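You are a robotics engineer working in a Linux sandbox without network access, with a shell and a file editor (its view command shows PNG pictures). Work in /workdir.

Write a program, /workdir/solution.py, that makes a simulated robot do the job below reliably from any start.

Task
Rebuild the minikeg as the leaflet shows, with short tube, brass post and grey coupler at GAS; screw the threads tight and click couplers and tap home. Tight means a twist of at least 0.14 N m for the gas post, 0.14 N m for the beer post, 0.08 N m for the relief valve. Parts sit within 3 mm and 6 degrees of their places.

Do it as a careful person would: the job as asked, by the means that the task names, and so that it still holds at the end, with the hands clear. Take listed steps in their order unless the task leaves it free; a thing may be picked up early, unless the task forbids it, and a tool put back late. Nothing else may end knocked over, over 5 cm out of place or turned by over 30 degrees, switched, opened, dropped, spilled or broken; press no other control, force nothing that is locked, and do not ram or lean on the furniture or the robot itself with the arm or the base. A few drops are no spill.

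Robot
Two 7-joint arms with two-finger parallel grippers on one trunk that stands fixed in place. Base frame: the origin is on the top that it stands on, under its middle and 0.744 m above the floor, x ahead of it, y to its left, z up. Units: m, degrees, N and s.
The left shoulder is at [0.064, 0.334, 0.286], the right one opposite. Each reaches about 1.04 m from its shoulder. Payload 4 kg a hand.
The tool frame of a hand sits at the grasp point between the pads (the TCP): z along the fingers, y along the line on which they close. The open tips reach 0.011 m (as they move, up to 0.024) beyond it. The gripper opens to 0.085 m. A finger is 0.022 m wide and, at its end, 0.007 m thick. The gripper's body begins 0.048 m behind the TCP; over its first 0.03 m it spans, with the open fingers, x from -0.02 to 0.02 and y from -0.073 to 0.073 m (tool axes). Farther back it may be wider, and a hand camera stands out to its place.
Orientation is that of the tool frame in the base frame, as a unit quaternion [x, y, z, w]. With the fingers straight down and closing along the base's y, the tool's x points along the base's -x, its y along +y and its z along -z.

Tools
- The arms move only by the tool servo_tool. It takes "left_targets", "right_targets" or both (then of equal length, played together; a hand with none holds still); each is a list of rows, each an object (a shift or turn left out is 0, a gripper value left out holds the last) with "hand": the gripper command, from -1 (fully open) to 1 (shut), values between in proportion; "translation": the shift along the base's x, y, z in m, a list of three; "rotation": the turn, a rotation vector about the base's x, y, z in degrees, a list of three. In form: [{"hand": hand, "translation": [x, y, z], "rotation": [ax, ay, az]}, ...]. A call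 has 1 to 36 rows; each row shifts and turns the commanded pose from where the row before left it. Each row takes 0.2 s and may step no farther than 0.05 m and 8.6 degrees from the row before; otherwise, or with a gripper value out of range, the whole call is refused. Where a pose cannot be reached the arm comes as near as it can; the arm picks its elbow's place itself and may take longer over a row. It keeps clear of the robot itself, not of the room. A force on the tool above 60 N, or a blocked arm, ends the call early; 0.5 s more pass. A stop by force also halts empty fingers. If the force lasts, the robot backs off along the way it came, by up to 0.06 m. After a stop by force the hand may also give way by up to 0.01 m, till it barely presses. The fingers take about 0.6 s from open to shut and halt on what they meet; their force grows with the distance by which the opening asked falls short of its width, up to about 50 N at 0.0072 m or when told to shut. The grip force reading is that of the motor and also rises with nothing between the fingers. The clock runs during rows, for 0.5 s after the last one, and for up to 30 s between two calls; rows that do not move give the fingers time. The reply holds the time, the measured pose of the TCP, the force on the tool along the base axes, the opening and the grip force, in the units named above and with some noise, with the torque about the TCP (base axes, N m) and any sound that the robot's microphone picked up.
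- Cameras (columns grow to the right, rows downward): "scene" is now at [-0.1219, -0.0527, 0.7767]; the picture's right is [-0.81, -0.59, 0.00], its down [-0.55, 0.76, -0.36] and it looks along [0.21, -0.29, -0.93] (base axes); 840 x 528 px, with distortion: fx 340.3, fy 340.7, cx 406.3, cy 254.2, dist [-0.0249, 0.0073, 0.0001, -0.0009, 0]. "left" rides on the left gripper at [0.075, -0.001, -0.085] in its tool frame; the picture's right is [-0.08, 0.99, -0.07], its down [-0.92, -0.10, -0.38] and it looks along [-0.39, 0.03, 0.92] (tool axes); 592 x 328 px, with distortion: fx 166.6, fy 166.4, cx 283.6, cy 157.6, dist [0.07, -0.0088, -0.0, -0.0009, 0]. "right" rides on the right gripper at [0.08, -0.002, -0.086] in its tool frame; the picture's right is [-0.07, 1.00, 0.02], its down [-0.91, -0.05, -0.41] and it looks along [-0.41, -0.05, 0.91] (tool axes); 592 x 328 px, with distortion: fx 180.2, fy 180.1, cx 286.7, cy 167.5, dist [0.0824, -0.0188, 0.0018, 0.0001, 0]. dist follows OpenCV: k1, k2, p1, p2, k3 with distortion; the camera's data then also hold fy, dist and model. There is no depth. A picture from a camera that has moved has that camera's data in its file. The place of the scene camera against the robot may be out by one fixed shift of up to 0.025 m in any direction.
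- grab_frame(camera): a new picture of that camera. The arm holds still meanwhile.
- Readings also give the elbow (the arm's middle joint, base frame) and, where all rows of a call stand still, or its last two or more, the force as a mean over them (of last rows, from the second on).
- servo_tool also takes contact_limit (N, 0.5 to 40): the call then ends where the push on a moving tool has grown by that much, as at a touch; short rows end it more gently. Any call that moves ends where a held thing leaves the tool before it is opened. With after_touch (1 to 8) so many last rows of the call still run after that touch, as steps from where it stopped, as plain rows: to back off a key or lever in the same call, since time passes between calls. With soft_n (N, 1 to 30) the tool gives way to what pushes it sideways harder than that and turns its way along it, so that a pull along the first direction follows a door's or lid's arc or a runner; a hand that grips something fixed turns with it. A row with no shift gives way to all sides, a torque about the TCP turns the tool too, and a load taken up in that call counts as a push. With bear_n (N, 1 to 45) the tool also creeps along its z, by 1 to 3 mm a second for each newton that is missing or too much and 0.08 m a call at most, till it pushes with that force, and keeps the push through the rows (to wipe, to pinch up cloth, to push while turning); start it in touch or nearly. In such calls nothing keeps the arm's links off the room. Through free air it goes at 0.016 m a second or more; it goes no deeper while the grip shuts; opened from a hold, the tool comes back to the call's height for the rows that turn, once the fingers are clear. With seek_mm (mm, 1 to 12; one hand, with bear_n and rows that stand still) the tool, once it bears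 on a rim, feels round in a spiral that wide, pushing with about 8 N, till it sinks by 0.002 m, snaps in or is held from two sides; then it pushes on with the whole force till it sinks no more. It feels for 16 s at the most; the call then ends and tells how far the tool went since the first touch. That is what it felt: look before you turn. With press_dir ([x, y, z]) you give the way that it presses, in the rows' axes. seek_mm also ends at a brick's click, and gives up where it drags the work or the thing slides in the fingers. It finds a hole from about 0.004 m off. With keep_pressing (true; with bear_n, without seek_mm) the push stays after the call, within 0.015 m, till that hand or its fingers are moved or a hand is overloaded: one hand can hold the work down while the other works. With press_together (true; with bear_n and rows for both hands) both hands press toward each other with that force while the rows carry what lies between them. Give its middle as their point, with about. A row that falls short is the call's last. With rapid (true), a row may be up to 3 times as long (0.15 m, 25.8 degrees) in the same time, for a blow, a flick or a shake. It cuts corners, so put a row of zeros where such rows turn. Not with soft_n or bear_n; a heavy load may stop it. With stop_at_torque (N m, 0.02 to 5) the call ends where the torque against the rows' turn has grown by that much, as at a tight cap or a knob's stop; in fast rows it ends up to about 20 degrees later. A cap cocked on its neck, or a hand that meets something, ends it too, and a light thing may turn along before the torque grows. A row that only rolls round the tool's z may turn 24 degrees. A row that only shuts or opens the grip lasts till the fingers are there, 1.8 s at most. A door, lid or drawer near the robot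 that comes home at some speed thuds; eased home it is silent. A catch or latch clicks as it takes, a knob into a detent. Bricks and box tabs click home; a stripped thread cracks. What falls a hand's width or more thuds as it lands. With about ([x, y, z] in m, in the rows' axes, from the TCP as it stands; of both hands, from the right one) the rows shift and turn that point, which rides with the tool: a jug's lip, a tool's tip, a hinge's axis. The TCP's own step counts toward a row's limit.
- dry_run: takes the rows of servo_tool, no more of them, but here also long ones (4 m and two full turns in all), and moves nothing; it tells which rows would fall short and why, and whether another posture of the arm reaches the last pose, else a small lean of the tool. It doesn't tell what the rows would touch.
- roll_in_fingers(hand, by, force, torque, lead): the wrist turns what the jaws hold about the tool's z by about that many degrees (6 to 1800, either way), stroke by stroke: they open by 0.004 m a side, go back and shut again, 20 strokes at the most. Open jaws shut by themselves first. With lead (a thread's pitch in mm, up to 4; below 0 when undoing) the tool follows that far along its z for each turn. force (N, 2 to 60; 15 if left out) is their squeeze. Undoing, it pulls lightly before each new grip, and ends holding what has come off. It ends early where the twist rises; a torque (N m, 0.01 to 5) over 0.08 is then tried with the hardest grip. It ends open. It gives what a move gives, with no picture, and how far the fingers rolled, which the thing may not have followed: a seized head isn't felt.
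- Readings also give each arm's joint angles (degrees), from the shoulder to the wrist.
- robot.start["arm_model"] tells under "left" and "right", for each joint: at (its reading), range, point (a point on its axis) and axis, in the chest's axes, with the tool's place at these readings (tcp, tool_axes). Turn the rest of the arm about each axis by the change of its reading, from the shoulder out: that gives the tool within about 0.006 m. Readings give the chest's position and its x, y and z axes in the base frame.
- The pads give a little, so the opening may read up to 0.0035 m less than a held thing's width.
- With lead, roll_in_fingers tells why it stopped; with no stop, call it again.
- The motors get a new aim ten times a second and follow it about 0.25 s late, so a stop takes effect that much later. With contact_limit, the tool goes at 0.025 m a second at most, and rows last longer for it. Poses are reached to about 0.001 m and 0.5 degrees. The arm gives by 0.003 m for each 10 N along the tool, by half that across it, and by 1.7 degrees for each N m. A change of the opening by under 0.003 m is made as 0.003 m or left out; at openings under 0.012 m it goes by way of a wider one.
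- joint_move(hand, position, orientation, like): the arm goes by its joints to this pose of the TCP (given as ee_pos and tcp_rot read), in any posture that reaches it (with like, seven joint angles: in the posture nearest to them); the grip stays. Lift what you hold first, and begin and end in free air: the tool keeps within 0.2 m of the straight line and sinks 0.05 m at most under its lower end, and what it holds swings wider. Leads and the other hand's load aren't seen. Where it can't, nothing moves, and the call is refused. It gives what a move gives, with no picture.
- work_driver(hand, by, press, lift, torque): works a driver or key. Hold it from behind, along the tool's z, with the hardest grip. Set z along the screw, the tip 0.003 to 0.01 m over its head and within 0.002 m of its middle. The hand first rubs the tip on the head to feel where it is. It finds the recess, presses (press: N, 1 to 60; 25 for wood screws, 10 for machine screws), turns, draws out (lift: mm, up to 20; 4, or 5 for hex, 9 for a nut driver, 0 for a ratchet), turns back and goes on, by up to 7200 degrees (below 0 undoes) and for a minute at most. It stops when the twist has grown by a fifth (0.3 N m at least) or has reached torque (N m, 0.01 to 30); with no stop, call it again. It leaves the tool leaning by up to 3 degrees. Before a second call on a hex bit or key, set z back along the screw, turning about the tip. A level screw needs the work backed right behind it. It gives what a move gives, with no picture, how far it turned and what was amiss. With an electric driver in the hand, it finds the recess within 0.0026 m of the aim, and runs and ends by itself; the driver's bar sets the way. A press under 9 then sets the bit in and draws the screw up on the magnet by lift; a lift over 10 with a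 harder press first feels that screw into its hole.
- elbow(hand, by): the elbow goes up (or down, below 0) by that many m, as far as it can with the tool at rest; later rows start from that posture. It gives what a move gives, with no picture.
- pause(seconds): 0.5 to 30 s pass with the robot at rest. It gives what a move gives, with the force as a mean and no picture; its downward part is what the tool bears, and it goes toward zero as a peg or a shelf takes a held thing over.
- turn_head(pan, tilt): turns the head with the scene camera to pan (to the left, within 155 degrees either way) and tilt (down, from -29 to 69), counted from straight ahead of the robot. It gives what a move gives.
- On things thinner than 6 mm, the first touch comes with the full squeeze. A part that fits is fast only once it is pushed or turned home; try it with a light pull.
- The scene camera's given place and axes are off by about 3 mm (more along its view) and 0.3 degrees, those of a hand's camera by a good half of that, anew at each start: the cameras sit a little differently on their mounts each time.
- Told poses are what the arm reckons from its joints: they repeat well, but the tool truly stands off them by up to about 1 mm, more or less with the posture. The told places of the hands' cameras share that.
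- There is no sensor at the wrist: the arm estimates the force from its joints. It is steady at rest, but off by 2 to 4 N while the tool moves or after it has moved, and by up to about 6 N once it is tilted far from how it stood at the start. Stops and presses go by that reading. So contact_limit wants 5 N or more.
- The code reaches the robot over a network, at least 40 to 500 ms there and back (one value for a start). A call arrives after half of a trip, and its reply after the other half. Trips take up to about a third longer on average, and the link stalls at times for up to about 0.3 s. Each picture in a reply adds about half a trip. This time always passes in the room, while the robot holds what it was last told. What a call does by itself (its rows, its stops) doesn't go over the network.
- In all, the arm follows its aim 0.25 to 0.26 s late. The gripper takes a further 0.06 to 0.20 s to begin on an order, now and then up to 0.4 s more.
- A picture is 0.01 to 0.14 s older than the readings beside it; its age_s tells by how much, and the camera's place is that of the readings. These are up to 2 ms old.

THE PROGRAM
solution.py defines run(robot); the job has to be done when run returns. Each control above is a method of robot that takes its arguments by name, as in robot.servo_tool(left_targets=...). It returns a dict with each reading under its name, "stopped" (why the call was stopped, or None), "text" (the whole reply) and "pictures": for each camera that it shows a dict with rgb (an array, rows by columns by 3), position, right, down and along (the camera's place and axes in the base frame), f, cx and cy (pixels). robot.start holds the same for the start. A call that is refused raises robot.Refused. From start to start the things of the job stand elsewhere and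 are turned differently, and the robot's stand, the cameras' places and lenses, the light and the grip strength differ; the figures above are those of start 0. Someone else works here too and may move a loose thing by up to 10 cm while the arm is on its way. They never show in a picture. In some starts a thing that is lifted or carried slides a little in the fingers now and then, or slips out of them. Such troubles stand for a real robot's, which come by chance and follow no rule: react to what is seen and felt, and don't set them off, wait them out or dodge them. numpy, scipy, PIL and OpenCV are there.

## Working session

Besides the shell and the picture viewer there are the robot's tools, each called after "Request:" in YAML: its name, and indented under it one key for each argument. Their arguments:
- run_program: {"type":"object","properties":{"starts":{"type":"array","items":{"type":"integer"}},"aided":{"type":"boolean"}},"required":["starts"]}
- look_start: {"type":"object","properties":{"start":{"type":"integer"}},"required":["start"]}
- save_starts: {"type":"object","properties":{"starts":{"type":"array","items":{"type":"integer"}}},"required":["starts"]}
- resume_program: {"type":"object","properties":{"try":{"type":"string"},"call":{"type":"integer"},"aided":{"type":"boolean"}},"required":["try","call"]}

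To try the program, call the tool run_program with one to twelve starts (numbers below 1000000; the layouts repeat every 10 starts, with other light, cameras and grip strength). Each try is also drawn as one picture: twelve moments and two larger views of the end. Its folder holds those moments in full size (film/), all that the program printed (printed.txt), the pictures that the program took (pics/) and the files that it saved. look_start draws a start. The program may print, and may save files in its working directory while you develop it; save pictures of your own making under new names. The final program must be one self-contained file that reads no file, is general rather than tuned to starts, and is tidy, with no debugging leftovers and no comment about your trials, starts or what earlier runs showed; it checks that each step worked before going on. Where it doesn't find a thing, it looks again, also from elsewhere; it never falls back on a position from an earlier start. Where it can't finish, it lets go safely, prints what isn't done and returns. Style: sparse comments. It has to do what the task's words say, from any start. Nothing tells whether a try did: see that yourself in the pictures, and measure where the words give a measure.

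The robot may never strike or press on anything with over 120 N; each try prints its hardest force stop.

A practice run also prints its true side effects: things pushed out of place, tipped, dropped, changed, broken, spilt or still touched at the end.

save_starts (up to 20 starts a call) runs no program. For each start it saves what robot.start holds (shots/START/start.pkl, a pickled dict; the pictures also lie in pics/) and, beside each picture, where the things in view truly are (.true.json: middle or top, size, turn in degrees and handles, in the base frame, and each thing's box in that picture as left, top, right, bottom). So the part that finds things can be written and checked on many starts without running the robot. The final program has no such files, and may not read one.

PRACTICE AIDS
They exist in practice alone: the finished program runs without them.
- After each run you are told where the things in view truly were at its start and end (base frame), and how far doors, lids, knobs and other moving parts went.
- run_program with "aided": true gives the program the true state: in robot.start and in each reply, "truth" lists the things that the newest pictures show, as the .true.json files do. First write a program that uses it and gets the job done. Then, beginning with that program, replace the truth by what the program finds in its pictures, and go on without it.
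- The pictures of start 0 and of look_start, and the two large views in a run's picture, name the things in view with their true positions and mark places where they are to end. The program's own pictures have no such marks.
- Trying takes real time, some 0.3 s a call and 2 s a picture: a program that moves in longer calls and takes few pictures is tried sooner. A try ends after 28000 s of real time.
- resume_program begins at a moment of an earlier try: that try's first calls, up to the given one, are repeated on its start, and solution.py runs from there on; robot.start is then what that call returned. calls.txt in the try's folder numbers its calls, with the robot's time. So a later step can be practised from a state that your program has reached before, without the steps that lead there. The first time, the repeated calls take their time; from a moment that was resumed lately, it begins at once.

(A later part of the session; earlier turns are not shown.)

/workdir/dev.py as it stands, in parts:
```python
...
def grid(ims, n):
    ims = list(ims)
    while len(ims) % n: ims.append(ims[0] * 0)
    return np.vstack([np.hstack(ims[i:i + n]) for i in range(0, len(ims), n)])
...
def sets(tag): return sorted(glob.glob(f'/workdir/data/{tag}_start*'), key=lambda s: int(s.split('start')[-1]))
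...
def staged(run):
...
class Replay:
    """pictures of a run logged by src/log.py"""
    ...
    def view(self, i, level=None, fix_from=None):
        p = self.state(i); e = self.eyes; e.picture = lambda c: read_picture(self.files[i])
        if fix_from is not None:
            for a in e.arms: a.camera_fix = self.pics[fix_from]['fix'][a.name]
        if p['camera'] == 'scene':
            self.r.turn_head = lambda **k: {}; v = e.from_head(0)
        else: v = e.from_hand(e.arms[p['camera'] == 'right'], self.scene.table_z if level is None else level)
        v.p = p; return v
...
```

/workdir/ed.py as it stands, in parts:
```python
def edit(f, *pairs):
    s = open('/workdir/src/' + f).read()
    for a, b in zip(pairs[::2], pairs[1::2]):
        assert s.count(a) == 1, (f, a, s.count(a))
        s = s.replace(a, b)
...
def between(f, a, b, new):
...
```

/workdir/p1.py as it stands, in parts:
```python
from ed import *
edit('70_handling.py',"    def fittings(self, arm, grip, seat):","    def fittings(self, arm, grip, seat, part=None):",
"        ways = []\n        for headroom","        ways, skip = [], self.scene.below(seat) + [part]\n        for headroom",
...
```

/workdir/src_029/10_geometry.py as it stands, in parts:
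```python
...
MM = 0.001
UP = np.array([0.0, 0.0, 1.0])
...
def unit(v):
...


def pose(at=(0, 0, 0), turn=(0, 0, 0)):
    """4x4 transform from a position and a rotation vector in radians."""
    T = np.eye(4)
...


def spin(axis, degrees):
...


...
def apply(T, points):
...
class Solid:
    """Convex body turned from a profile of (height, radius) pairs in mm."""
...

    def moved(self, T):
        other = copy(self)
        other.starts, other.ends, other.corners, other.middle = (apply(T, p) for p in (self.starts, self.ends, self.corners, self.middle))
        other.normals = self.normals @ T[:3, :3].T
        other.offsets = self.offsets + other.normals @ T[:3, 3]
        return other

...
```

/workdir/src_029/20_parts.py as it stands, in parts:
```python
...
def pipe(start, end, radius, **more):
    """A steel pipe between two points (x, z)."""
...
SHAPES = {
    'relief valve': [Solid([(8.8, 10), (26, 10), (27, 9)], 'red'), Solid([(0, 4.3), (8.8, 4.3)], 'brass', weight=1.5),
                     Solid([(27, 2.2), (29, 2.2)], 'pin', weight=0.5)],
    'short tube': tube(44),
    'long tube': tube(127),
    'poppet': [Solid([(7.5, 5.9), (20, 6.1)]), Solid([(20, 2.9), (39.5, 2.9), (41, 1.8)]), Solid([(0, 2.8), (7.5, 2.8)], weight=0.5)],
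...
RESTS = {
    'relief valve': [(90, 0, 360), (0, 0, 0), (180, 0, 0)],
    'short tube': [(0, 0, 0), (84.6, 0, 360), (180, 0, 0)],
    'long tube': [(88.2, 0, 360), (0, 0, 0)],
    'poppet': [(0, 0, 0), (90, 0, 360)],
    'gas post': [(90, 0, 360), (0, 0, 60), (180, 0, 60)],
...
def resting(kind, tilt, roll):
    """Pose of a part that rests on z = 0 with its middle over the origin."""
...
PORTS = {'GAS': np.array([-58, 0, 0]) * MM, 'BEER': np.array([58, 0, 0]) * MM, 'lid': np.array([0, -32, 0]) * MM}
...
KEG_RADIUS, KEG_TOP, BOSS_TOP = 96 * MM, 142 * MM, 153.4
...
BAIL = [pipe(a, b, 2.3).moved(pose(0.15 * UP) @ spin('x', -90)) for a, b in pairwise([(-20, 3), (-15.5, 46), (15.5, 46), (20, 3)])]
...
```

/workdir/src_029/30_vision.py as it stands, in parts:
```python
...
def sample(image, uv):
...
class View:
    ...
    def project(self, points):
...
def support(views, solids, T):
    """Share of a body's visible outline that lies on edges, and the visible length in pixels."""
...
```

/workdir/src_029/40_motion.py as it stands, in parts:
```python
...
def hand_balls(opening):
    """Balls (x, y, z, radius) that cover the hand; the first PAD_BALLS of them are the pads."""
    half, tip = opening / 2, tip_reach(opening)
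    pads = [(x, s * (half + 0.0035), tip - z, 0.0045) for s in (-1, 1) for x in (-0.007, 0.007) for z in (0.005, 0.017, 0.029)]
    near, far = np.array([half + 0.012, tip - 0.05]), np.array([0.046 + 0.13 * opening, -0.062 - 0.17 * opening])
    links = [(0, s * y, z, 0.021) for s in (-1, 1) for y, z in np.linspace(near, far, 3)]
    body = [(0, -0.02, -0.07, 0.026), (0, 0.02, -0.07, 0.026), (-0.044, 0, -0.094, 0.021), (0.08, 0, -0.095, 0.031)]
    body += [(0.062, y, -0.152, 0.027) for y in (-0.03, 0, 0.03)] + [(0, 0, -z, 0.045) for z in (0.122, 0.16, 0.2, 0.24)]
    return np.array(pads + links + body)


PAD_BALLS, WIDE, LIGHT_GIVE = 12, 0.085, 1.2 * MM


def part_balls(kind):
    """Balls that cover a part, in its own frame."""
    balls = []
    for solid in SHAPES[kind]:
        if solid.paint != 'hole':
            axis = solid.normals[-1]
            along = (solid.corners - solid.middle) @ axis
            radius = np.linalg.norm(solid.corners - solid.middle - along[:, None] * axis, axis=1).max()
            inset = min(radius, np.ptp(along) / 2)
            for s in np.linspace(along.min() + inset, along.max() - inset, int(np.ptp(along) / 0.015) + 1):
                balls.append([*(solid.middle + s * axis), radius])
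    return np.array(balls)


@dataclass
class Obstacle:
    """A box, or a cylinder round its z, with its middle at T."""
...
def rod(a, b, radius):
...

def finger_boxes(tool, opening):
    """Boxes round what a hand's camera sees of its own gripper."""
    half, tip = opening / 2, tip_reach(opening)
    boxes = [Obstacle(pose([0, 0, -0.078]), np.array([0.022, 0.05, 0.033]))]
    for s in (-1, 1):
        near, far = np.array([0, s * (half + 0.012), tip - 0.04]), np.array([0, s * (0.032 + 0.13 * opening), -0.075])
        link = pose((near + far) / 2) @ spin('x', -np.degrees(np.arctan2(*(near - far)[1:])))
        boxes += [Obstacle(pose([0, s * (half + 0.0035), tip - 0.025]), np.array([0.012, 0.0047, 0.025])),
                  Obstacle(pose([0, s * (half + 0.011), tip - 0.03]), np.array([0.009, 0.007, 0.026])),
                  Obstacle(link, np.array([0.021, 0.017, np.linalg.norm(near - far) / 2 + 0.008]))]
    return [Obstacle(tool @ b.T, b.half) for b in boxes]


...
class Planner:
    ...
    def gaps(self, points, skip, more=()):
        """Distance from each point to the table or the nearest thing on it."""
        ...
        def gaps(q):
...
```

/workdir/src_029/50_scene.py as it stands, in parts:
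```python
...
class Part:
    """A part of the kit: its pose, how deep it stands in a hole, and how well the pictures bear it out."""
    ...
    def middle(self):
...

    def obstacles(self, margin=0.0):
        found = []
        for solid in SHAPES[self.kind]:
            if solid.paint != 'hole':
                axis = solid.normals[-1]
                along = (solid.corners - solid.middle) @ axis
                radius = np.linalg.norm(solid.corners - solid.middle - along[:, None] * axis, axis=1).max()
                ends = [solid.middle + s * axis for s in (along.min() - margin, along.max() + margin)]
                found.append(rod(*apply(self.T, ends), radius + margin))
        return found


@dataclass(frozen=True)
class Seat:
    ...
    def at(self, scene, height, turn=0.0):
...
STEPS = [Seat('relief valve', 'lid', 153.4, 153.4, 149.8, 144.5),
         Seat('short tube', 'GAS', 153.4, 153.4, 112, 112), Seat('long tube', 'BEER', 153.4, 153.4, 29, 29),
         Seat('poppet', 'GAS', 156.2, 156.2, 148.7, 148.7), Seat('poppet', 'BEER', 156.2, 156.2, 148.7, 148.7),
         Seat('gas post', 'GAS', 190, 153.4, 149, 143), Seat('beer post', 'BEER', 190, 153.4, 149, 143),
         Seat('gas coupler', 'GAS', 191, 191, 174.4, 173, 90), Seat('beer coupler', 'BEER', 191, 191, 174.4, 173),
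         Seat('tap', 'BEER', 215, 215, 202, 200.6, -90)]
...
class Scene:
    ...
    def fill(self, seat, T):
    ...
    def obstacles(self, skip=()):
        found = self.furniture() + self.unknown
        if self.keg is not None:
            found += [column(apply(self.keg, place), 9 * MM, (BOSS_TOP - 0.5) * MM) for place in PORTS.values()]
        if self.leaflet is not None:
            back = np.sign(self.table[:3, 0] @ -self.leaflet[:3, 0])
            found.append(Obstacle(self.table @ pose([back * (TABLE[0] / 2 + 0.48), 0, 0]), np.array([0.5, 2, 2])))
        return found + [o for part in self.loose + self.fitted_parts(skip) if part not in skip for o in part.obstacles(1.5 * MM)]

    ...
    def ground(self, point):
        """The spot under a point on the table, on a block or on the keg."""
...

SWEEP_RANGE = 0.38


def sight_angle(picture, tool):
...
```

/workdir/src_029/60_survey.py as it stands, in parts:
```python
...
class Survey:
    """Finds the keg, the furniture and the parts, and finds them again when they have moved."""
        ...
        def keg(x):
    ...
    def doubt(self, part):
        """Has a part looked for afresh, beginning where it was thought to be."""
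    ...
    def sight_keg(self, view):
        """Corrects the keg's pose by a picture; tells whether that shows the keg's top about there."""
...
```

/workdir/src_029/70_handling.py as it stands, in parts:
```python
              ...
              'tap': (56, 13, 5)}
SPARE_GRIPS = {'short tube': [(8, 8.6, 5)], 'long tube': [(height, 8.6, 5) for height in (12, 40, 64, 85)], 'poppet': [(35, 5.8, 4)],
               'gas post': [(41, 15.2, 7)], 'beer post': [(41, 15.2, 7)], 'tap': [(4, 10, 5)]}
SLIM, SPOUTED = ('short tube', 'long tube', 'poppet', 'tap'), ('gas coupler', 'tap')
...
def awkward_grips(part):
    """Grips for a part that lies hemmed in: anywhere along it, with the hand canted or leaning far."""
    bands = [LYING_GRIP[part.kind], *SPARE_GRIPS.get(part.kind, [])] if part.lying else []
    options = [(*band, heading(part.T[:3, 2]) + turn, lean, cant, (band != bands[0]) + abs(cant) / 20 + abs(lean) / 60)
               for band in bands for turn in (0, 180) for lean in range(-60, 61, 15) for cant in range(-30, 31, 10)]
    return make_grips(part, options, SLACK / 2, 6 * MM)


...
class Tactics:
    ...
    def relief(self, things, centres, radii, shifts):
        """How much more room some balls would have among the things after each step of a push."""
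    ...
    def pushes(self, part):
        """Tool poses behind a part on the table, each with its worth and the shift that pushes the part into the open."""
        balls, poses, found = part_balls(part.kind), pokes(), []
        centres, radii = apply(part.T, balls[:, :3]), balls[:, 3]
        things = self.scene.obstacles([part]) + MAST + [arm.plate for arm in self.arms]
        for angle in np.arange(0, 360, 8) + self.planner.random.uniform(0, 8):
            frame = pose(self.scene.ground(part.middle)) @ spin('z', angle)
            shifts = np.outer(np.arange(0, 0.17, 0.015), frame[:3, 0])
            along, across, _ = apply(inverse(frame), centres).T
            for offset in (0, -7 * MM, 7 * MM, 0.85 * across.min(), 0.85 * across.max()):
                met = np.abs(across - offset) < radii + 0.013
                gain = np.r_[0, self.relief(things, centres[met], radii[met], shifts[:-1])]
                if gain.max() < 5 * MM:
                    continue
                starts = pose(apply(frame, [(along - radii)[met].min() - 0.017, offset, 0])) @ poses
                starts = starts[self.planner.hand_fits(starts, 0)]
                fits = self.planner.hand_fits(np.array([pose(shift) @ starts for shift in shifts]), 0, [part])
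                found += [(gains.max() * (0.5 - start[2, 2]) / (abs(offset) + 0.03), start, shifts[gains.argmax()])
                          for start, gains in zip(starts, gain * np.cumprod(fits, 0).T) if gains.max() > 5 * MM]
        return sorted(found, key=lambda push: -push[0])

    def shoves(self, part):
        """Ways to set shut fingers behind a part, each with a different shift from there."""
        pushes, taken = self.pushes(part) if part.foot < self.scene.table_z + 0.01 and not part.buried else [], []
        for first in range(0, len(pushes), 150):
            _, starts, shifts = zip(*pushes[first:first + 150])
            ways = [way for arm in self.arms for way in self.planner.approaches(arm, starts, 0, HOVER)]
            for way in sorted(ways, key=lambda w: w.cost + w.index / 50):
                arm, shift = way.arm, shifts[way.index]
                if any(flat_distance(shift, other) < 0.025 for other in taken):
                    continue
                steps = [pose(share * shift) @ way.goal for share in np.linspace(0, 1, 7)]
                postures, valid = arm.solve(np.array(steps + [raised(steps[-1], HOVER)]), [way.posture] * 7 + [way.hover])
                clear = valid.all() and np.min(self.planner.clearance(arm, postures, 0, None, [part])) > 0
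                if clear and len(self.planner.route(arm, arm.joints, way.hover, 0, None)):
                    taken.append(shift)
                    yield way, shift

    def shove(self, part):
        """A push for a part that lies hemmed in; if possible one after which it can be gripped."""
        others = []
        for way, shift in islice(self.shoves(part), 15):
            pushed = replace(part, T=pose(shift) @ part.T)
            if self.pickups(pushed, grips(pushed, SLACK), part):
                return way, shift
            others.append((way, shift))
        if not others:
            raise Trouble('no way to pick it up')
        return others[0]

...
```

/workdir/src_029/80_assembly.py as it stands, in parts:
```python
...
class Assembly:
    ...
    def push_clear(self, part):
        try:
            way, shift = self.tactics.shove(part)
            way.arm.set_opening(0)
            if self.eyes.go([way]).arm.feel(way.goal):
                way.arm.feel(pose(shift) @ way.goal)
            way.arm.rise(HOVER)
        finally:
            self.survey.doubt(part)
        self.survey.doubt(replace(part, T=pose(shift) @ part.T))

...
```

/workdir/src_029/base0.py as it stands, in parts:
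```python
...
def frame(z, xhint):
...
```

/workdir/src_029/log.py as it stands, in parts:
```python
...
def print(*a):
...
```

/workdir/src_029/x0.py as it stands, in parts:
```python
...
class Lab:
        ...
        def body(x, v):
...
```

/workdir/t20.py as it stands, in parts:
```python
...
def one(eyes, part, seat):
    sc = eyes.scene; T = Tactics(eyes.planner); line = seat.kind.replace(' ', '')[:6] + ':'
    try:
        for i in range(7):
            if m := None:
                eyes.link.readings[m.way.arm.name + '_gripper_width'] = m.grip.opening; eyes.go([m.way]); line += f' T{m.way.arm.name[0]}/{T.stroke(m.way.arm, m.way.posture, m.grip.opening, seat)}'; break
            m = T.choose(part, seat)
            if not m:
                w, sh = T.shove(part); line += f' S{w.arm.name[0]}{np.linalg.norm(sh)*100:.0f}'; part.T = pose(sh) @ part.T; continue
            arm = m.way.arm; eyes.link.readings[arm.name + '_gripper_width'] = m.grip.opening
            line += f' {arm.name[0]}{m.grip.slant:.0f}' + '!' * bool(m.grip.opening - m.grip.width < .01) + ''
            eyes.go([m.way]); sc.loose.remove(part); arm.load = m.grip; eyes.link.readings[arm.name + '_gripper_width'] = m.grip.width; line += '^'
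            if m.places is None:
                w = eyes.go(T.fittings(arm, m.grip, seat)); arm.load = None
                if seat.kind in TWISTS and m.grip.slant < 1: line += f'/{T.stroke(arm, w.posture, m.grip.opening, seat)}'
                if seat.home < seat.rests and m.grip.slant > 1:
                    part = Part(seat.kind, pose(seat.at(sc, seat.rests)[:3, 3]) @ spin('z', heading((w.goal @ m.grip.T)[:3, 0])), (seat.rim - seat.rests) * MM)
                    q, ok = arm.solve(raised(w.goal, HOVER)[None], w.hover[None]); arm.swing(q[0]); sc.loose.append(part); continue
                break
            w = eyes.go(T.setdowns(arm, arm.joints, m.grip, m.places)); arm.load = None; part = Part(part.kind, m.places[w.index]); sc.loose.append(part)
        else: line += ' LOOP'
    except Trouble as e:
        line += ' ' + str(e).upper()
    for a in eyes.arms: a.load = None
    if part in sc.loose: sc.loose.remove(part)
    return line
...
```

```bash
cd /workdir && cat > e.py <<'EOF'
from ed import *
edit('40_motion.py',
"""    pads = [(x, s * (half + 0.0035), tip - z, 0.0045) for s in (-1, 1) for x in (-0.007, 0.007) for z in (0.005, 0.017, 0.029)]
""",
"""    spots = [(0, 0.004)] + [(x, z) for x in (-0.0075, 0.0075) for z in (0.004, 0.017, 0.029)]
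    pads = [(x, s * (half + 0.0035), tip - z, 0.0045) for s in (-1, 1) for x, z in spots]
""", "PAD_BALLS, WIDE, LIGHT_GIVE = 12,", "PAD_BALLS, WIDE, LIGHT_GIVE = 14,")
EOF
grep -n "0.0045" src/40_motion.py; cat > t52.py <<'EOF'
from dev import *
# bail / lid geometry from several views
R = Replay('data/030_start99'); V = []
for i in (68, 69, 70, 71, 77, 78, 79, 80, 81, 82):
    v = R.view(i); v = R.view(i, R.scene.table_z + 0.151); S = Survey(R.eyes); S.sight_keg(v); v.K = R.scene.keg; V.append(v)
def sc(solids): return sum(support([v], solids, v.K)[0] for v in V) / len(V)
for z in (141, 142, 143, 144, 145, 146):
    print(z, max((round(sc([Solid([(z - .1, 1), (z, 1)], stretch=(a, b))]), 3), a, b) for a in np.arange(29, 35, 1.) for b in np.arange(52, 59, 1.)))
ims = []
g = np.stack(np.meshgrid(np.linspace(-.04, .04, 320), np.linspace(.06, -.02, 320), [0.1505]), -1)[:, :, 0]
for v in V[:5]:
    im = sample(v.rgb, v.project(apply(v.K, g)))[..., ::-1].astype(np.uint8).copy(); im[::40, ::4] = im[::4, ::40] = (0, 200, 0); ims.append(im)
cv2.imwrite('v/t52.png', grid(ims, 5))
EOF
python3 t52.py
```

```text
13:    pads = [(x, s * (half + 0.0035), tip - z, 0.0045) for s in (-1, 1) for x in (-0.007, 0.007) for z in (0.005, 0.017, 0.029)]
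141 (np.float64(0.509), np.float64(33.0), np.float64(56.0))
142 (np.float64(0.495), np.float64(33.0), np.float64(56.0))
143 (np.float64(0.461), np.float64(33.0), np.float64(56.0))
144 (np.float64(0.44), np.float64(32.0), np.float64(57.0))
145 (np.float64(0.422), np.float64(31.0), np.float64(57.0))
146 (np.float64(0.391), np.float64(31.0), np.float64(57.0))
```

View /workdir/v/t52.png

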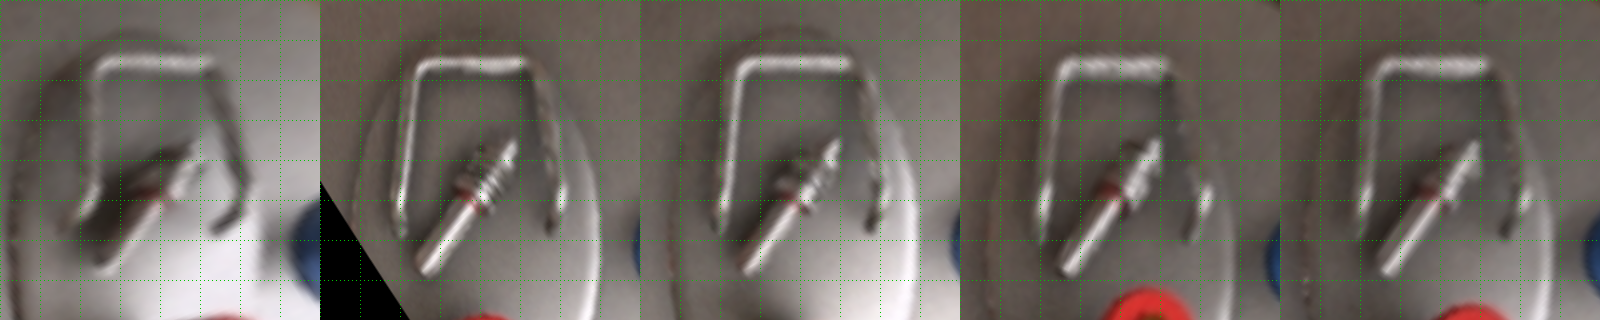

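```bash
cd /workdir && cat >> e.py <<'EOF'
edit('10_geometry.py', """    def moved(self, T):
""", '''    def cylinder(self):
        """Ends and radius of the cylinder round the solid."""
        axis = self.normals[-1]
        along = (self.corners - self.middle) @ axis
        radius = np.linalg.norm(self.corners - self.middle - along[:, None] * axis, axis=1).max()
        return self.middle + along.min() * axis, self.middle + along.max() * axis, radius

    def moved(self, T):
''')
between('40_motion.py', "def part_balls(kind):", "@dataclass\nclass Obstacle", '''def part_balls(kind):
    """Balls that cover a part, in its own frame."""
    balls = []
    for a, b, radius in (solid.cylinder() for solid in SHAPES[kind] if solid.paint != 'hole'):
        length = np.linalg.norm(b - a)
        inset = min(radius, length / 2) * unit(b - a)
        balls += [[*centre, radius] for centre in np.linspace(a + inset, b - inset, int(length / 0.015) + 1)]
    return np.array(balls)


''')
edit('40_motion.py', "def finger_boxes(tool, opening):", '''def rods(solids, T, margin):
    """Obstacles round the solids of a body."""
    cylinders = [solid.cylinder() for solid in solids if solid.paint != 'hole']
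    return [rod(*apply(T, [a - margin * unit(b - a), b + margin * unit(b - a)]), radius + margin) for a, b, radius in cylinders]


def finger_boxes(tool, opening):''')
between('50_scene.py', "    def obstacles(self, margin=0.0):", "@dataclass(frozen=True)", '''    def obstacles(self, margin=0.0):
        return rods(SHAPES[self.kind], self.T, margin)


''')
edit('50_scene.py', "(BOSS_TOP - 0.5) * MM) for place in PORTS.values()]", "(BOSS_TOP - 0.5) * MM) for place in PORTS.values()] + rods(BAIL, self.keg, 0)")
between('20_parts.py', "BAIL = ", "\nTABLE =", '''BAIL = [pipe(a, b, 2.2).moved(pose(0.151 * UP) @ spin('x', -90)) for a, b in pairwise([(-20, 10), (-14, 44), (14, 44), (20, 10)])]
BAIL += [pipe((x, 143), (x, 153), 2.2).moved(pose([0, 0.01, 0])) for x in (-20, 20)]
''')
EOF
python3 e.py; cat > t44.py <<'EOF'
from t20 import *
# parts on the keg top
rng=np.random.default_rng(int(sys.argv[1])); bad=[]; n=0
for run in sets('016')[int(sys.argv[1])::2]:
    for k in [0,1,2,3,4,3,4,1,9,5,6,7,8]:
        r,eyes=staged(run); sc=eyes.scene; seat=STEPS[k]
        for s in STEPS[:k+1]:
            sc.loose.remove([p for p in sc.loose if p.kind==s.kind][0])
            if s!=seat: sc.fill(s,s.at(sc,s.home))
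        for _ in range(500):
            tilt,roll,_=[x for x in RESTS[seat.kind] if 60<x[0]<120][0]
            a=rng.uniform(0,7); d=.065*rng.uniform(); yaw=rng.uniform(0,360)
            part=Part(seat.kind,sc.keg@pose([d*np.cos(a),d*np.sin(a),.142])@spin('z',yaw)@resting(seat.kind,tilt,roll))
            b=part_balls(seat.kind)
            if (eyes.planner.gaps(apply(part.T,b[:,:3]),())-b[:,3]).min()>-.0005 and eyes.planner.gaps(part.spine,()).min()>.002: break
        else: continue
        sc.loose.append(part); line=one(eyes,part,seat).replace('^',''); n+=1
        if 'NO' in line or 'LOOP' in line: print(run[-2:],line,(np.array([np.cos(a),np.sin(a)])*d*1000).round(),round(yaw),flush=True)
print(n)
EOF
export OMP_NUM_THREADS=1 && (python3 t44.py 0 > o0.txt 2>&1 & python3 t44.py 1 > o1.txt 2>&1; wait); cat o0.txt o1.txt
```

```text
30 poppet: NO WAY TO PICK IT UP [-12. -15.] 242
30 gaspos: NO WAY TO PICK IT UP [ 27. -16.] 84
32 tap: NO WAY TO PICK IT UP [-24. -13.] 15
32 beerco: NO WAY TO PICK IT UP [-47.  36.] 271
34 shortt: NO WAY TO PICK IT UP [ 4. 15.] 264
34 poppet: NO WAY TO PICK IT UP [ 55. -18.] 27
34 poppet: NO WAY TO PICK IT UP [4. 2.] 281
36 shortt: NO WAY TO PICK IT UP [14. -8.] 310
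36 poppet: NO WAY TO PICK IT UP [-4. -6.] 213
36 poppet: NO WAY TO PICK IT UP [ 19. -29.] 242
36 shortt: NO WAY TO PICK IT UP [  3. -13.] 334
36 gascou: NO WAY TO PICK IT UP [52. 35.] 1
38 poppet: NO WAY TO PICK IT UP [32. 19.] 121
38 poppet: NO WAY TO PICK IT UP [4. 9.] 85
38 beerpo: NO WAY TO PICK IT UP [ 26. -17.] 265
65
31 poppet: NO WAY TO PICK IT UP [ 9. -9.] 289
31 beerpo: NO WAY TO PICK IT UP [ 23. -10.] 351
31 gascou: NO WAY TO PICK IT UP [-1.  1.] 29
31 beerco: NO WAY TO PICK IT UP [ 41. -30.] 330
33 beerpo: NO WAY TO PICK IT UP [-27. -25.] 47
35 shortt: NO WAY TO PICK IT UP [-43.  11.] 119
35 poppet: NO WAY TO PICK IT UP [5. 3.] 300
35 gascou: NO WAY TO PICK IT UP [49. 39.] 30
35 beerco: NO WAY TO PICK IT UP [ -3. -60.] 16
37 shortt: NO WAY TO PICK IT UP [-11. -51.] 144
37 tap: NO WAY TO PICK IT UP [11.  3.] 104
37 gaspos: NO WAY TO PICK IT UP [ 14. -54.] 54
37 beerpo: NO WAY TO PICK IT UP [-34. -26.] 41
39 shortt: NO WAY TO PICK IT UP [41.  3.] 83
65
```

```bash
cd /workdir && cat > e.py <<'EOF'
from ed import *
edit('70_handling.py',
"pushes, taken = self.pushes(part) if part.foot < self.scene.table_z + 0.01 and not part.buried else [], []",
"pushes, taken = [] if part.buried else self.pushes(part), []",
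"frame = pose(self.scene.ground(part.middle)) @ spin('z', angle)",
"frame = pose([*part.middle[:2], max(part.foot, self.scene.ground(part.middle)[2])]) @ spin('z', angle)",
"""            pushed = replace(part, T=pose(shift) @ part.T)
""", """            pushed = self.scene.pushed(part, shift)
""",
"""SPARE_GRIPS = {'short tube': [(8, 8.6, 5)], 'long tube': [(height, 8.6, 5) for height in (12, 40, 64, 85)], 'poppet': [(35, 5.8, 4)],
               'gas post': [(41, 15.2, 7)], 'beer post': [(41, 15.2, 7)], 'tap': [(4, 10, 5)]}""",
"""SPARE_GRIPS = {'relief valve': [(18, 20, 2)], 'short tube': [(height, 8.6, 3) for height in (4, 14)],
               'long tube': [(height, 8.6, 5) for height in (12, 40, 64, 85)], 'poppet': [(11, 12, 3), (36, 5.8, 3)],
               'gas post': [(8, 30, 2), (43, 15.2, 3)], 'beer post': [(8, 30, 2), (43, 15.2, 3)],
               'gas coupler': [(8, 33, 2)], 'beer coupler': [(8, 33, 2), (32, 28.8, 2)], 'tap': [(4, 10, 5), (68, 14, 2)]}""",
"*SPARE_GRIPS.get(part.kind, [])]", "*SPARE_GRIPS[part.kind]]")
edit('80_assembly.py', "self.survey.doubt(replace(part, T=pose(shift) @ part.T))", "self.survey.doubt(self.scene.pushed(part, shift))")
edit('50_scene.py', """

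SWEEP_RANGE =""", '''
    def pushed(self, part, shift):
        """Where a part comes to rest after a level push."""
        return replace(part, T=pose(self.ground(part.middle + shift) - self.ground(part.middle)) @ part.T)


SWEEP_RANGE =''')
s = open('t20.py').read().replace("part.T = pose(sh) @ part.T;", "part.T = sc.pushed(part, sh).T; line += 'v' * bool(part.foot < 0.1);"); open('t20.py', 'w').write(s)
s = open('t44.py').read().replace("if 'NO' in line or", "if ' S' in line or 'NO' in line or"); open('t44.py', 'w').write(s)
EOF
python3 e.py; export OMP_NUM_THREADS=1 && (python3 t44.py 0 > o0.txt 2>&1 & python3 t44.py 1 > o1.txt 2>&1; wait); cat o0.txt o1.txt
```

```text
30 poppet: Sr16v r70 [-12. -15.] 242
30 gaspos: Sl16v l60 r0/120 [ 27. -16.] 84
32 tap: NO WAY TO PICK IT UP [-24. -13.] 15
34 shortt: Sr6 l65 [ 4. 15.] 264
34 poppet: Sr6 l80 [4. 2.] 281
36 shortt: Sl16v r55 [14. -8.] 310
36 poppet: Sl16v l70 [ 19. -29.] 242
36 shortt: Sl16v r75 [  3. -13.] 334
38 poppet: Sr16v r70 [32. 19.] 121
38 beerpo: Sr16v r60 r0/120 [ 26. -17.] 265
65
31 poppet: Sr16v r70 [ 9. -9.] 289
31 beerpo: Sr16v r60 r0/120 [ 23. -10.] 351
31 gascou: NO WAY TO PICK IT UP [-1.  1.] 29
31 beerco: Sr16v r54 r0 [ 41. -30.] 330
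35 poppet: Sl16v r80 [5. 3.] 300
35 gascou: Sl16v l114 r64 l0 [49. 39.] 30
37 tap: NO WAY TO PICK IT UP [11.  3.] 104
37 beerpo: Sr16v r120 l50 r0/120 [-34. -26.] 41
65
```

```bash
cd /workdir && cat > e.py <<'EOF'
from ed import *
edit('70_handling.py',
'"""Tool poses behind a part on the table, each', '"""Tool poses behind a part, each',
"""        for angle in np.arange(0, 360, 8) + self.planner.random.uniform(0, 8):
            frame = pose([*part.middle[:2], max(part.foot, self.scene.ground(part.middle)[2])]) @ spin('z', angle)
            shifts = np.outer(np.arange(0, 0.17, 0.015), frame[:3, 0])
""",
"""        floor = max(part.foot, self.scene.table_z)
        lengths = np.linspace(0, 0.165 if floor < self.scene.table_z + 0.1 else 0.06, 12)
        for angle in np.arange(0, 360, 8) + self.planner.random.uniform(0, 8):
            frame = pose([*part.middle[:2], floor]) @ spin('z', angle)
            shifts, moved = np.outer(lengths, frame[:3, 0]), np.outer(np.maximum(lengths - 0.012, 0), frame[:3, 0])
""",
"gain = np.r_[0, self.relief(things, centres[met], radii[met], shifts[:-1])]", "gain = self.relief(things, centres[met], radii[met], moved)",
"pushed = self.scene.pushed(part, shift)", "pushed = self.scene.pushed(part, shift - 0.01 * unit(shift))")
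EOF
python3 e.py; cat t21.py; export OMP_NUM_THREADS=1 && (python3 t44.py 0 > o0.txt 2>&1 & python3 t44.py 1 > o1.txt 2>&1; wait); cat o0.txt o1.txt
```

```text
from t32 import *
ims=[]
rng=np.random.default_rng(int(sys.argv[2]) if len(sys.argv)>2 else 0)
for run in sets('016')[int(sys.argv[1])::2]:
    r, eyes = staged(run); sc=eyes.scene; out=[]; t0=time.time()
    for k,seat in enumerate(STEPS):
        p=[p for p in sc.loose if p.kind==seat.kind][0]; sc.loose.remove(p)
        for _ in range(3000):
            tilt,roll,per=[x for x in RESTS[seat.kind] if 45<x[0]<135][0]
            at=p.middle+rng.normal(0,0.1,3) if k!=4 else apply(sc.keg,[0.18,0,0])+rng.normal(0,0.005+min(_,100)*0.001,3)
            q=Part(seat.kind,pose([*at[:2],sc.table_z])@spin('z',rng.uniform(0,360))@resting(seat.kind,tilt,roll))
            b=part_balls(q.kind); g=min((o.distance(apply(q.T,b[:,:3]))-b[:,3]).min() for o in sc.obstacles()+MAST+[a.plate for a in eyes.arms])
            if 0<g<(0.01 if _<2500 else 1) and sc.inside_table(q.middle)>0.02: break
        sc.loose.append(q); line=one(eyes,q,seat).replace('^','')
        if 'NO' in line or 'LOOP' in line: line+=f' {q.middle[:2]} keg {flat_distance(q.middle,sc.keg[:3,3]):.3f} blk {min(b.distance(q.middle) for b in sc.blocks):.3f}'
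        if 'NO' in line or 'LOOP' in line: ims.append(topmap(sc,eyes,q,run[-2:]+line[:28])); cv2.imwrite(f'v/m{sys.argv[1]}.png',grid(ims,4))
        out.append(line); sc.fitted[seat] = inverse(sc.keg) @ seat.at(sc, seat.home)
    print(run[-2:],' | '.join(out),round(time.time()-t0))
30 poppet: Sl6 r70 [-12. -15.] 242
30 gaspos: Sl6v NO WAY TO PICK IT UP [ 27. -16.] 84
32 tap: NO WAY TO PICK IT UP [-24. -13.] 15
34 shortt: Sr5 r100! l95 [ 4. 15.] 264
34 poppet: Sr3 l80 [4. 2.] 281
36 shortt: Sl6 r65 [14. -8.] 310
36 poppet: Sl6v Sr16v r70 [ 19. -29.] 242
36 shortt: Sl6 r65 [  3. -13.] 334
38 poppet: Sr6v NO WAY TO PICK IT UP [32. 19.] 121
38 beerpo: Sl6v NO WAY TO PICK IT UP [ 26. -17.] 265
65
31 poppet: Sr6 r80 [ 9. -9.] 289
31 beerpo: Sr6 r50 r0/120 [ 23. -10.] 351
31 gascou: NO WAY TO PICK IT UP [-1.  1.] 29
31 beerco: Sr3 r54 r0 [ 41. -30.] 330
35 poppet: Sl6 r70 [5. 3.] 300
35 gascou: Sl6v r63! r53 l0 [49. 39.] 30
37 tap: NO WAY TO PICK IT UP [11.  3.] 104
37 beerpo: Sr3 r120 r60 l0/120 [-34. -26.] 41
65
```

```bash
cd /workdir; ls; cat mk.sh; wc -l src/*.py; diff -rq src src_029
```

```text
__pycache__
calls.py
camfix.pkl
crop.py
data
dev.py
e.py
ed.py
fits.pkl
fits0.pkl
fits1.pkl
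headfix.pkl
lying.pkl
lying_sets.pkl
mk.sh
o0.txt
o1.txt
o2.txt
p1.py
pics
runs
shots
slides.py
slips.py
solution.py
src
src_019
src_024
src_025
src_026
src_027
src_028
src_029
start0
sunk.pkl
t1.py
t10.py
t11.py
t12.py
t13.py
t14.py
t15.py
t16.py
t17.py
t18.py
t19.py
t2.py
t20.py
t21.py
t22.py
t23.py
t24.py
t25.py
t26.py
t27.py
t28.py
t29.py
t3.py
t30.py
t31.py
t32.py
t33.py
t34.py
t35.py
t36.py
t37.py
t38.py
t39.py
t4.py
t40.py
t41.py
t42.pkl
t42.py
t43.py
t44.py
t45.py
t46.py
t47.py
t48.py
t49.py
t5.py
t50.py
t51.py
t52.py
t6.py
t7.py
t8.py
t9.py
track.py
tubes.pkl
v
#!/bin/bash
cd /workdir; cat src/[1-9][0-9]_*.py "$@" > solution.py; python3 -m py_compile solution.py && wc -l solution.py
   168 src/10_geometry.py
    92 src/20_parts.py
   217 src/30_vision.py
   453 src/40_motion.py
   253 src/50_scene.py
    95 src/55_match.py
   172 src/56_room.py
   362 src/60_survey.py
   288 src/70_handling.py
   232 src/80_assembly.py
    18 src/90_run.py
    67 src/base0.py
    88 src/drop.py
    12 src/e1.py
    26 src/e2.py
    27 src/e3.py
    39 src/e4.py
    26 src/e5.py
    51 src/kin0.py
   105 src/log.py
    31 src/rec.py
   104 src/x0.py
    23 src/x1.py
    20 src/x2.py
  2969 total
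Files src/10_geometry.py and src_029/10_geometry.py differ
Files src/20_parts.py and src_029/20_parts.py differ
Files src/40_motion.py and src_029/40_motion.py differ
Files src/50_scene.py and src_029/50_scene.py differ
Files src/70_handling.py and src_029/70_handling.py differ
Files src/80_assembly.py and src_029/80_assembly.py differ
```

```bash
cd /workdir; cat src/80_assembly.py
```

```text
# ---------------------------------------------------------------- putting the keg together

PITCH, FIRM_PUSH = 1.5, 50
SPOUT, SPOUT_WIDTH = np.array([31, 0, 30]) * MM, 7 * MM


class Assembly:
    """Takes the parts to their seats, in the leaflet's order, and makes them fast."""

    def __init__(self, survey, tactics):
        self.survey, self.tactics = survey, tactics
        self.eyes, self.arms, self.scene = survey.eyes, survey.arms, survey.scene
        self.origin, self.first_sag = None, 0.0

    def complete(self):
        rounds, troubles = Counter(), Counter()
        while self.scene.empty_seats():
            seat = self.scene.empty_seats()[0]
            rounds[seat] += 1
            if rounds[seat] > 14 or max(troubles.values(), default=0) > 4:
                raise Impasse(f'the {seat.kind} could not be fitted')
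            try:
                self.advance(seat)
            except Trouble as trouble:
                print(f'Trouble with the {seat.kind}: {trouble}')
                troubles[seat, str(trouble)] += 1
                self.recover()
                with suppress(Trouble):
                    self.survey.audit()

    def advance(self, seat):
        """Fits a part, or moves it to where it can be gripped better."""
        self.survey.search()
        if seat in self.scene.fitted:
            return
        parts = [part for part in self.scene.loose if part.kind == seat.kind]
        if not parts:
            raise Impasse(f'the {seat.kind} is not in sight')
        for part in parts:
            if move := self.tactics.choose(part, seat):
                self.pick(part, move)
                return self.set_down(move.way.arm, move.places) if move.places else self.fit(move.way.arm, seat)
        self.push_clear(parts[0])

    def push_clear(self, part):
        try:
            way, shift = self.tactics.shove(part)
            way.arm.set_opening(0)
            if self.eyes.go([way]).arm.feel(way.goal):
                way.arm.feel(pose(shift) @ way.goal)
            way.arm.rise(HOVER)
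        finally:
            self.survey.doubt(part)
        self.survey.doubt(self.scene.pushed(part, shift))

    def recover(self):
        """Leaves both hands empty and clear of things."""
        for arm in self.arms:
            with suppress(Trouble):
                foot = apply(arm.tool, arm.load.T[:3, 3] if arm.load else np.zeros(3))
                if foot[2] < 0.3:
                    in_keg = arm.load and flat_distance(foot, self.scene.keg[:3, 3]) < KEG_RADIUS
                    arm.rise(max(0.05, 0.18 - foot[2] if in_keg else 0))
                if arm.load:
                    self.set_down(arm, [self.origin])
            with suppress(Trouble):
                if arm.load:
                    self.check_grip(arm)
                    arm.feel(raised(arm.aim, self.scene.table_z - arm.aim[2, 3]))
                    self.put_off(arm)

    def pick(self, part, move):
        arm, grip = move.way.arm, move.grip
        arm.set_opening(grip.opening)
        self.eyes.go([move.way])
        self.survey.confirm(arm, part)
        goal = part.T @ inverse(grip.T)
        arm.settle(raised(goal, HOVER))
        if arrived := arm.feel(goal):
            arm.set_opening(0)
        if not arrived or not -5 * MM < arm.opening - grip.width < 3 * MM:
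            self.tactics.misses.append(goal)
            self.survey.doubt(part)
            arm.set_opening(grip.opening)
            raise Trouble('the fingers did not close on it' if arrived else 'the hand met something on its way down')
        self.scene.loose.remove(part)
        arm.load, self.origin = grip, part.T
        self.first_sag = np.clip(self.survey.sag(arm), 0, 2 * MM)
        arm.rise(HOVER)

    def check_grip(self, arm):
        if arm.opening < 2 * MM:
            self.survey.lose(arm.tool[:3, 3])
            arm.load = None
            raise Trouble('it is no longer in the hand')

    def set_down(self, arm, places):
        self.check_grip(arm)
        way = self.eyes.go(self.tactics.setdowns(arm, arm.joints, arm.load, places))
        arm.feel(raised(way.goal, 6 * MM))
        self.put_off(arm)

    def put_off(self, arm):
        """Lets go of the held part on what is just below it."""
        arm.lower(0.016)
        grip, arm.load = arm.load, None
        self.survey.doubt(Part(grip.kind, arm.tool @ grip.T))
        arm.set_opening(grip.opening)
        arm.rise(HOVER)

    def fit(self, arm, seat):
        scene, clicks = self.scene, arm.link.clicks
        if not any(self.insert(arm, seat, self.line_up(arm, seat)) for _ in range(2)):
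            raise Trouble('it does not go in')
        grip, arm.load = arm.load, None
        if seat.kind in PUSH_FITS and grip.slant > 1:
            scene.loose.append(Part(seat.kind, self.homed(seat, arm.tool @ grip.T), SINKS[seat.kind]))
        else:
            if seat.kind in TWISTS:
                self.screw(arm, seat, grip)
            elif seat.kind in PUSH_FITS:
                self.press(arm, seat, grip, clicks)
            scene.fill(seat, self.homed(seat, arm.tool @ grip.T))
        arm.set_opening(grip.opening)
        arm.rise(HOVER)
        view = self.eyes.from_hand(arm, scene.table_z + 0.151)
        self.survey.sight_keg(view)
        self.survey.audit([view])
        if seat in scene.fitted and seat.kind in SPOUTED:
            self.align(seat)

    def homed(self, seat, T):
        """The pose of a part that is home in its seat, and turned as in T."""
        return pose(seat.at(self.scene, seat.home)[:3, 3]) @ spin('z', heading(T[:3, 0]))

    def line_up(self, arm, seat):
        """Brings the held part over its seat; gives the lowest pose to which the hand can take it."""
        scene = self.scene
        for found_afresh in (False, True):
            way = self.eyes.go(self.tactics.fittings(arm, arm.load, seat))
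            self.check_grip(arm)
            target = inverse(scene.keg) @ way.goal @ arm.load.T
            slid = self.survey.sag(arm) - self.first_sag
            if slid > 1.2 * MM:
                arm.load = replace(arm.load, T=arm.load.T @ pose(-slid * UP))
            if self.survey.sight_keg(self.eyes.from_hand(arm, scene.table_z + 0.151)) or found_afresh:
                return scene.keg @ target
            self.survey.follow_keg()

    def insert(self, arm, seat, target):
        """Lowers the held part into its seat, pecking round the deepest spot for the opening; tells whether it is in."""
        lowest = (target[2, 3] - self.scene.table_z) / MM
        floor, over = max(seat.rests, lowest), seat.rim + 4.5
        entry = min(seat.rim - floor, 9)

        def at(height, offset=0):
            return pose(offset + (height - lowest) * MM * UP) @ target @ inverse(arm.load.T)

        def foot():
            return ((arm.tool @ arm.load.T)[2, 3] - self.scene.table_z) / MM
        height, untried, best, deepest = seat.clear + 10, list(disc(4 * MM, 1.1 * MM)), np.zeros(3), np.inf
        for _ in range(21):
            offset = untried.pop(flat_distance(untried, best).argmin())
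            arm.settle(at(height, offset))
            if arm.feel(at(over, offset)):
                arm.lower((over - seat.rim + entry) * MM, 3 * MM if seat.kind in PUSH_FITS else LIGHT_GIVE)
            if foot() < seat.rim - entry / 2:
                if foot() > floor + 8:
                    arm.feel(at(floor + 3, offset))
                arm.lower((foot() - lowest) * MM)
                return True
            if foot() < deepest - 0.3:
                best, deepest = offset, foot()
            height = max(foot() + 2, over)
            arm.slide(at(height, offset))
        arm.settle(at(seat.clear + 10))
        return False

    def screw(self, arm, seat, grip):
        start, travel = arm.aim, seat.rests - seat.home
        stroke = max(int(self.tactics.stroke(arm, arm.joints, grip.opening, seat)), 60)
        for rolled in range(stroke, 3600, stroke):
            if stopped := arm.roll(stroke, TWISTS[seat.kind], PITCH):
                break
            arm.slide(raised(start, -min(PITCH * rolled / 360, travel - 1) * MM))
        if 'nothing' in stopped:
            self.survey.lose(start[:3, 3])
            raise Trouble('it has fallen off its thread')
        if 'twist' not in stopped or PITCH * rolled / 360 < travel - 3:
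            raise Impasse(f'the {seat.kind} does not screw down tight')

    def press(self, arm, seat, grip, clicks):
        """Pushes a part till there is one more click than these: by the grip first, then with shut fingers on its top."""
        above = raised(arm.aim, LENGTH[seat.kind] - grip.free_length() + 0.01)
        for _ in range(3):
            bottom = arm.tool[2, 3] - 0.02
            while arm.link.clicks <= clicks and arm.force < FIRM_PUSH and arm.give < 0.04 and arm.tool[2, 3] > bottom:
                arm.slide(raised(arm.aim, -1.5 * MM))
            arm.ease_off()
            arm.set_opening(grip.opening)
            if arm.link.clicks > clicks:
                return
            arm.settle(above)
            arm.set_opening(0)
        raise Impasse(f'the {seat.kind} does not click home')

    def align(self, seat):
        """Pinches a fitted part's spout between the pads, and turns it the way that the leaflet shows."""
        scene, error, opening = self.scene, 0, 0.04
        holds = [from_above(SPOUT, side) @ spin('y', lean) @ pose((5 * MM - tip_reach(SPOUT_WIDTH)) * UP)
                 for side in (0, 180) for lean in (0, 15, -15, 30, -30)]
        for _ in range(5):
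            turns = np.linspace(0, error, 1 + int(abs(error) / 10))[::-1][:7]
            scene.fill(seat, seat.at(scene, seat.home, turns[0]))
            way = self.eyes.go(self.eyes.handiest(seat.at(scene, seat.home, turns[0]) @ holds, opening, 0.06))
            arm = way.arm
            arm.set_opening(opening)
            self.survey.sight_keg(self.eyes.from_hand(arm, scene.table_z + 0.151))
            path = [seat.at(scene, seat.home, turn) @ holds[way.index] for turn in turns]
            arm.settle(raised(path[0], 0.05))
            if arm.feel(path[0]):
                arm.set_opening(0)
            pinched = abs(arm.opening - SPOUT_WIDTH) < 4 * MM
            turned = pinched and all(arm.slide(T, stop_at_torque=0.5) and arm.miss(T) < 5 * MM for T in path[1:])
            arm.set_opening(opening)
            arm.rise(0.06)
            if turned and turns[-1] == 0:
                return scene.fill(seat, seat.at(scene, seat.home))
            error = self.survey.spout_error(seat)
        print(f'The {seat.kind} may not point the right way')
```

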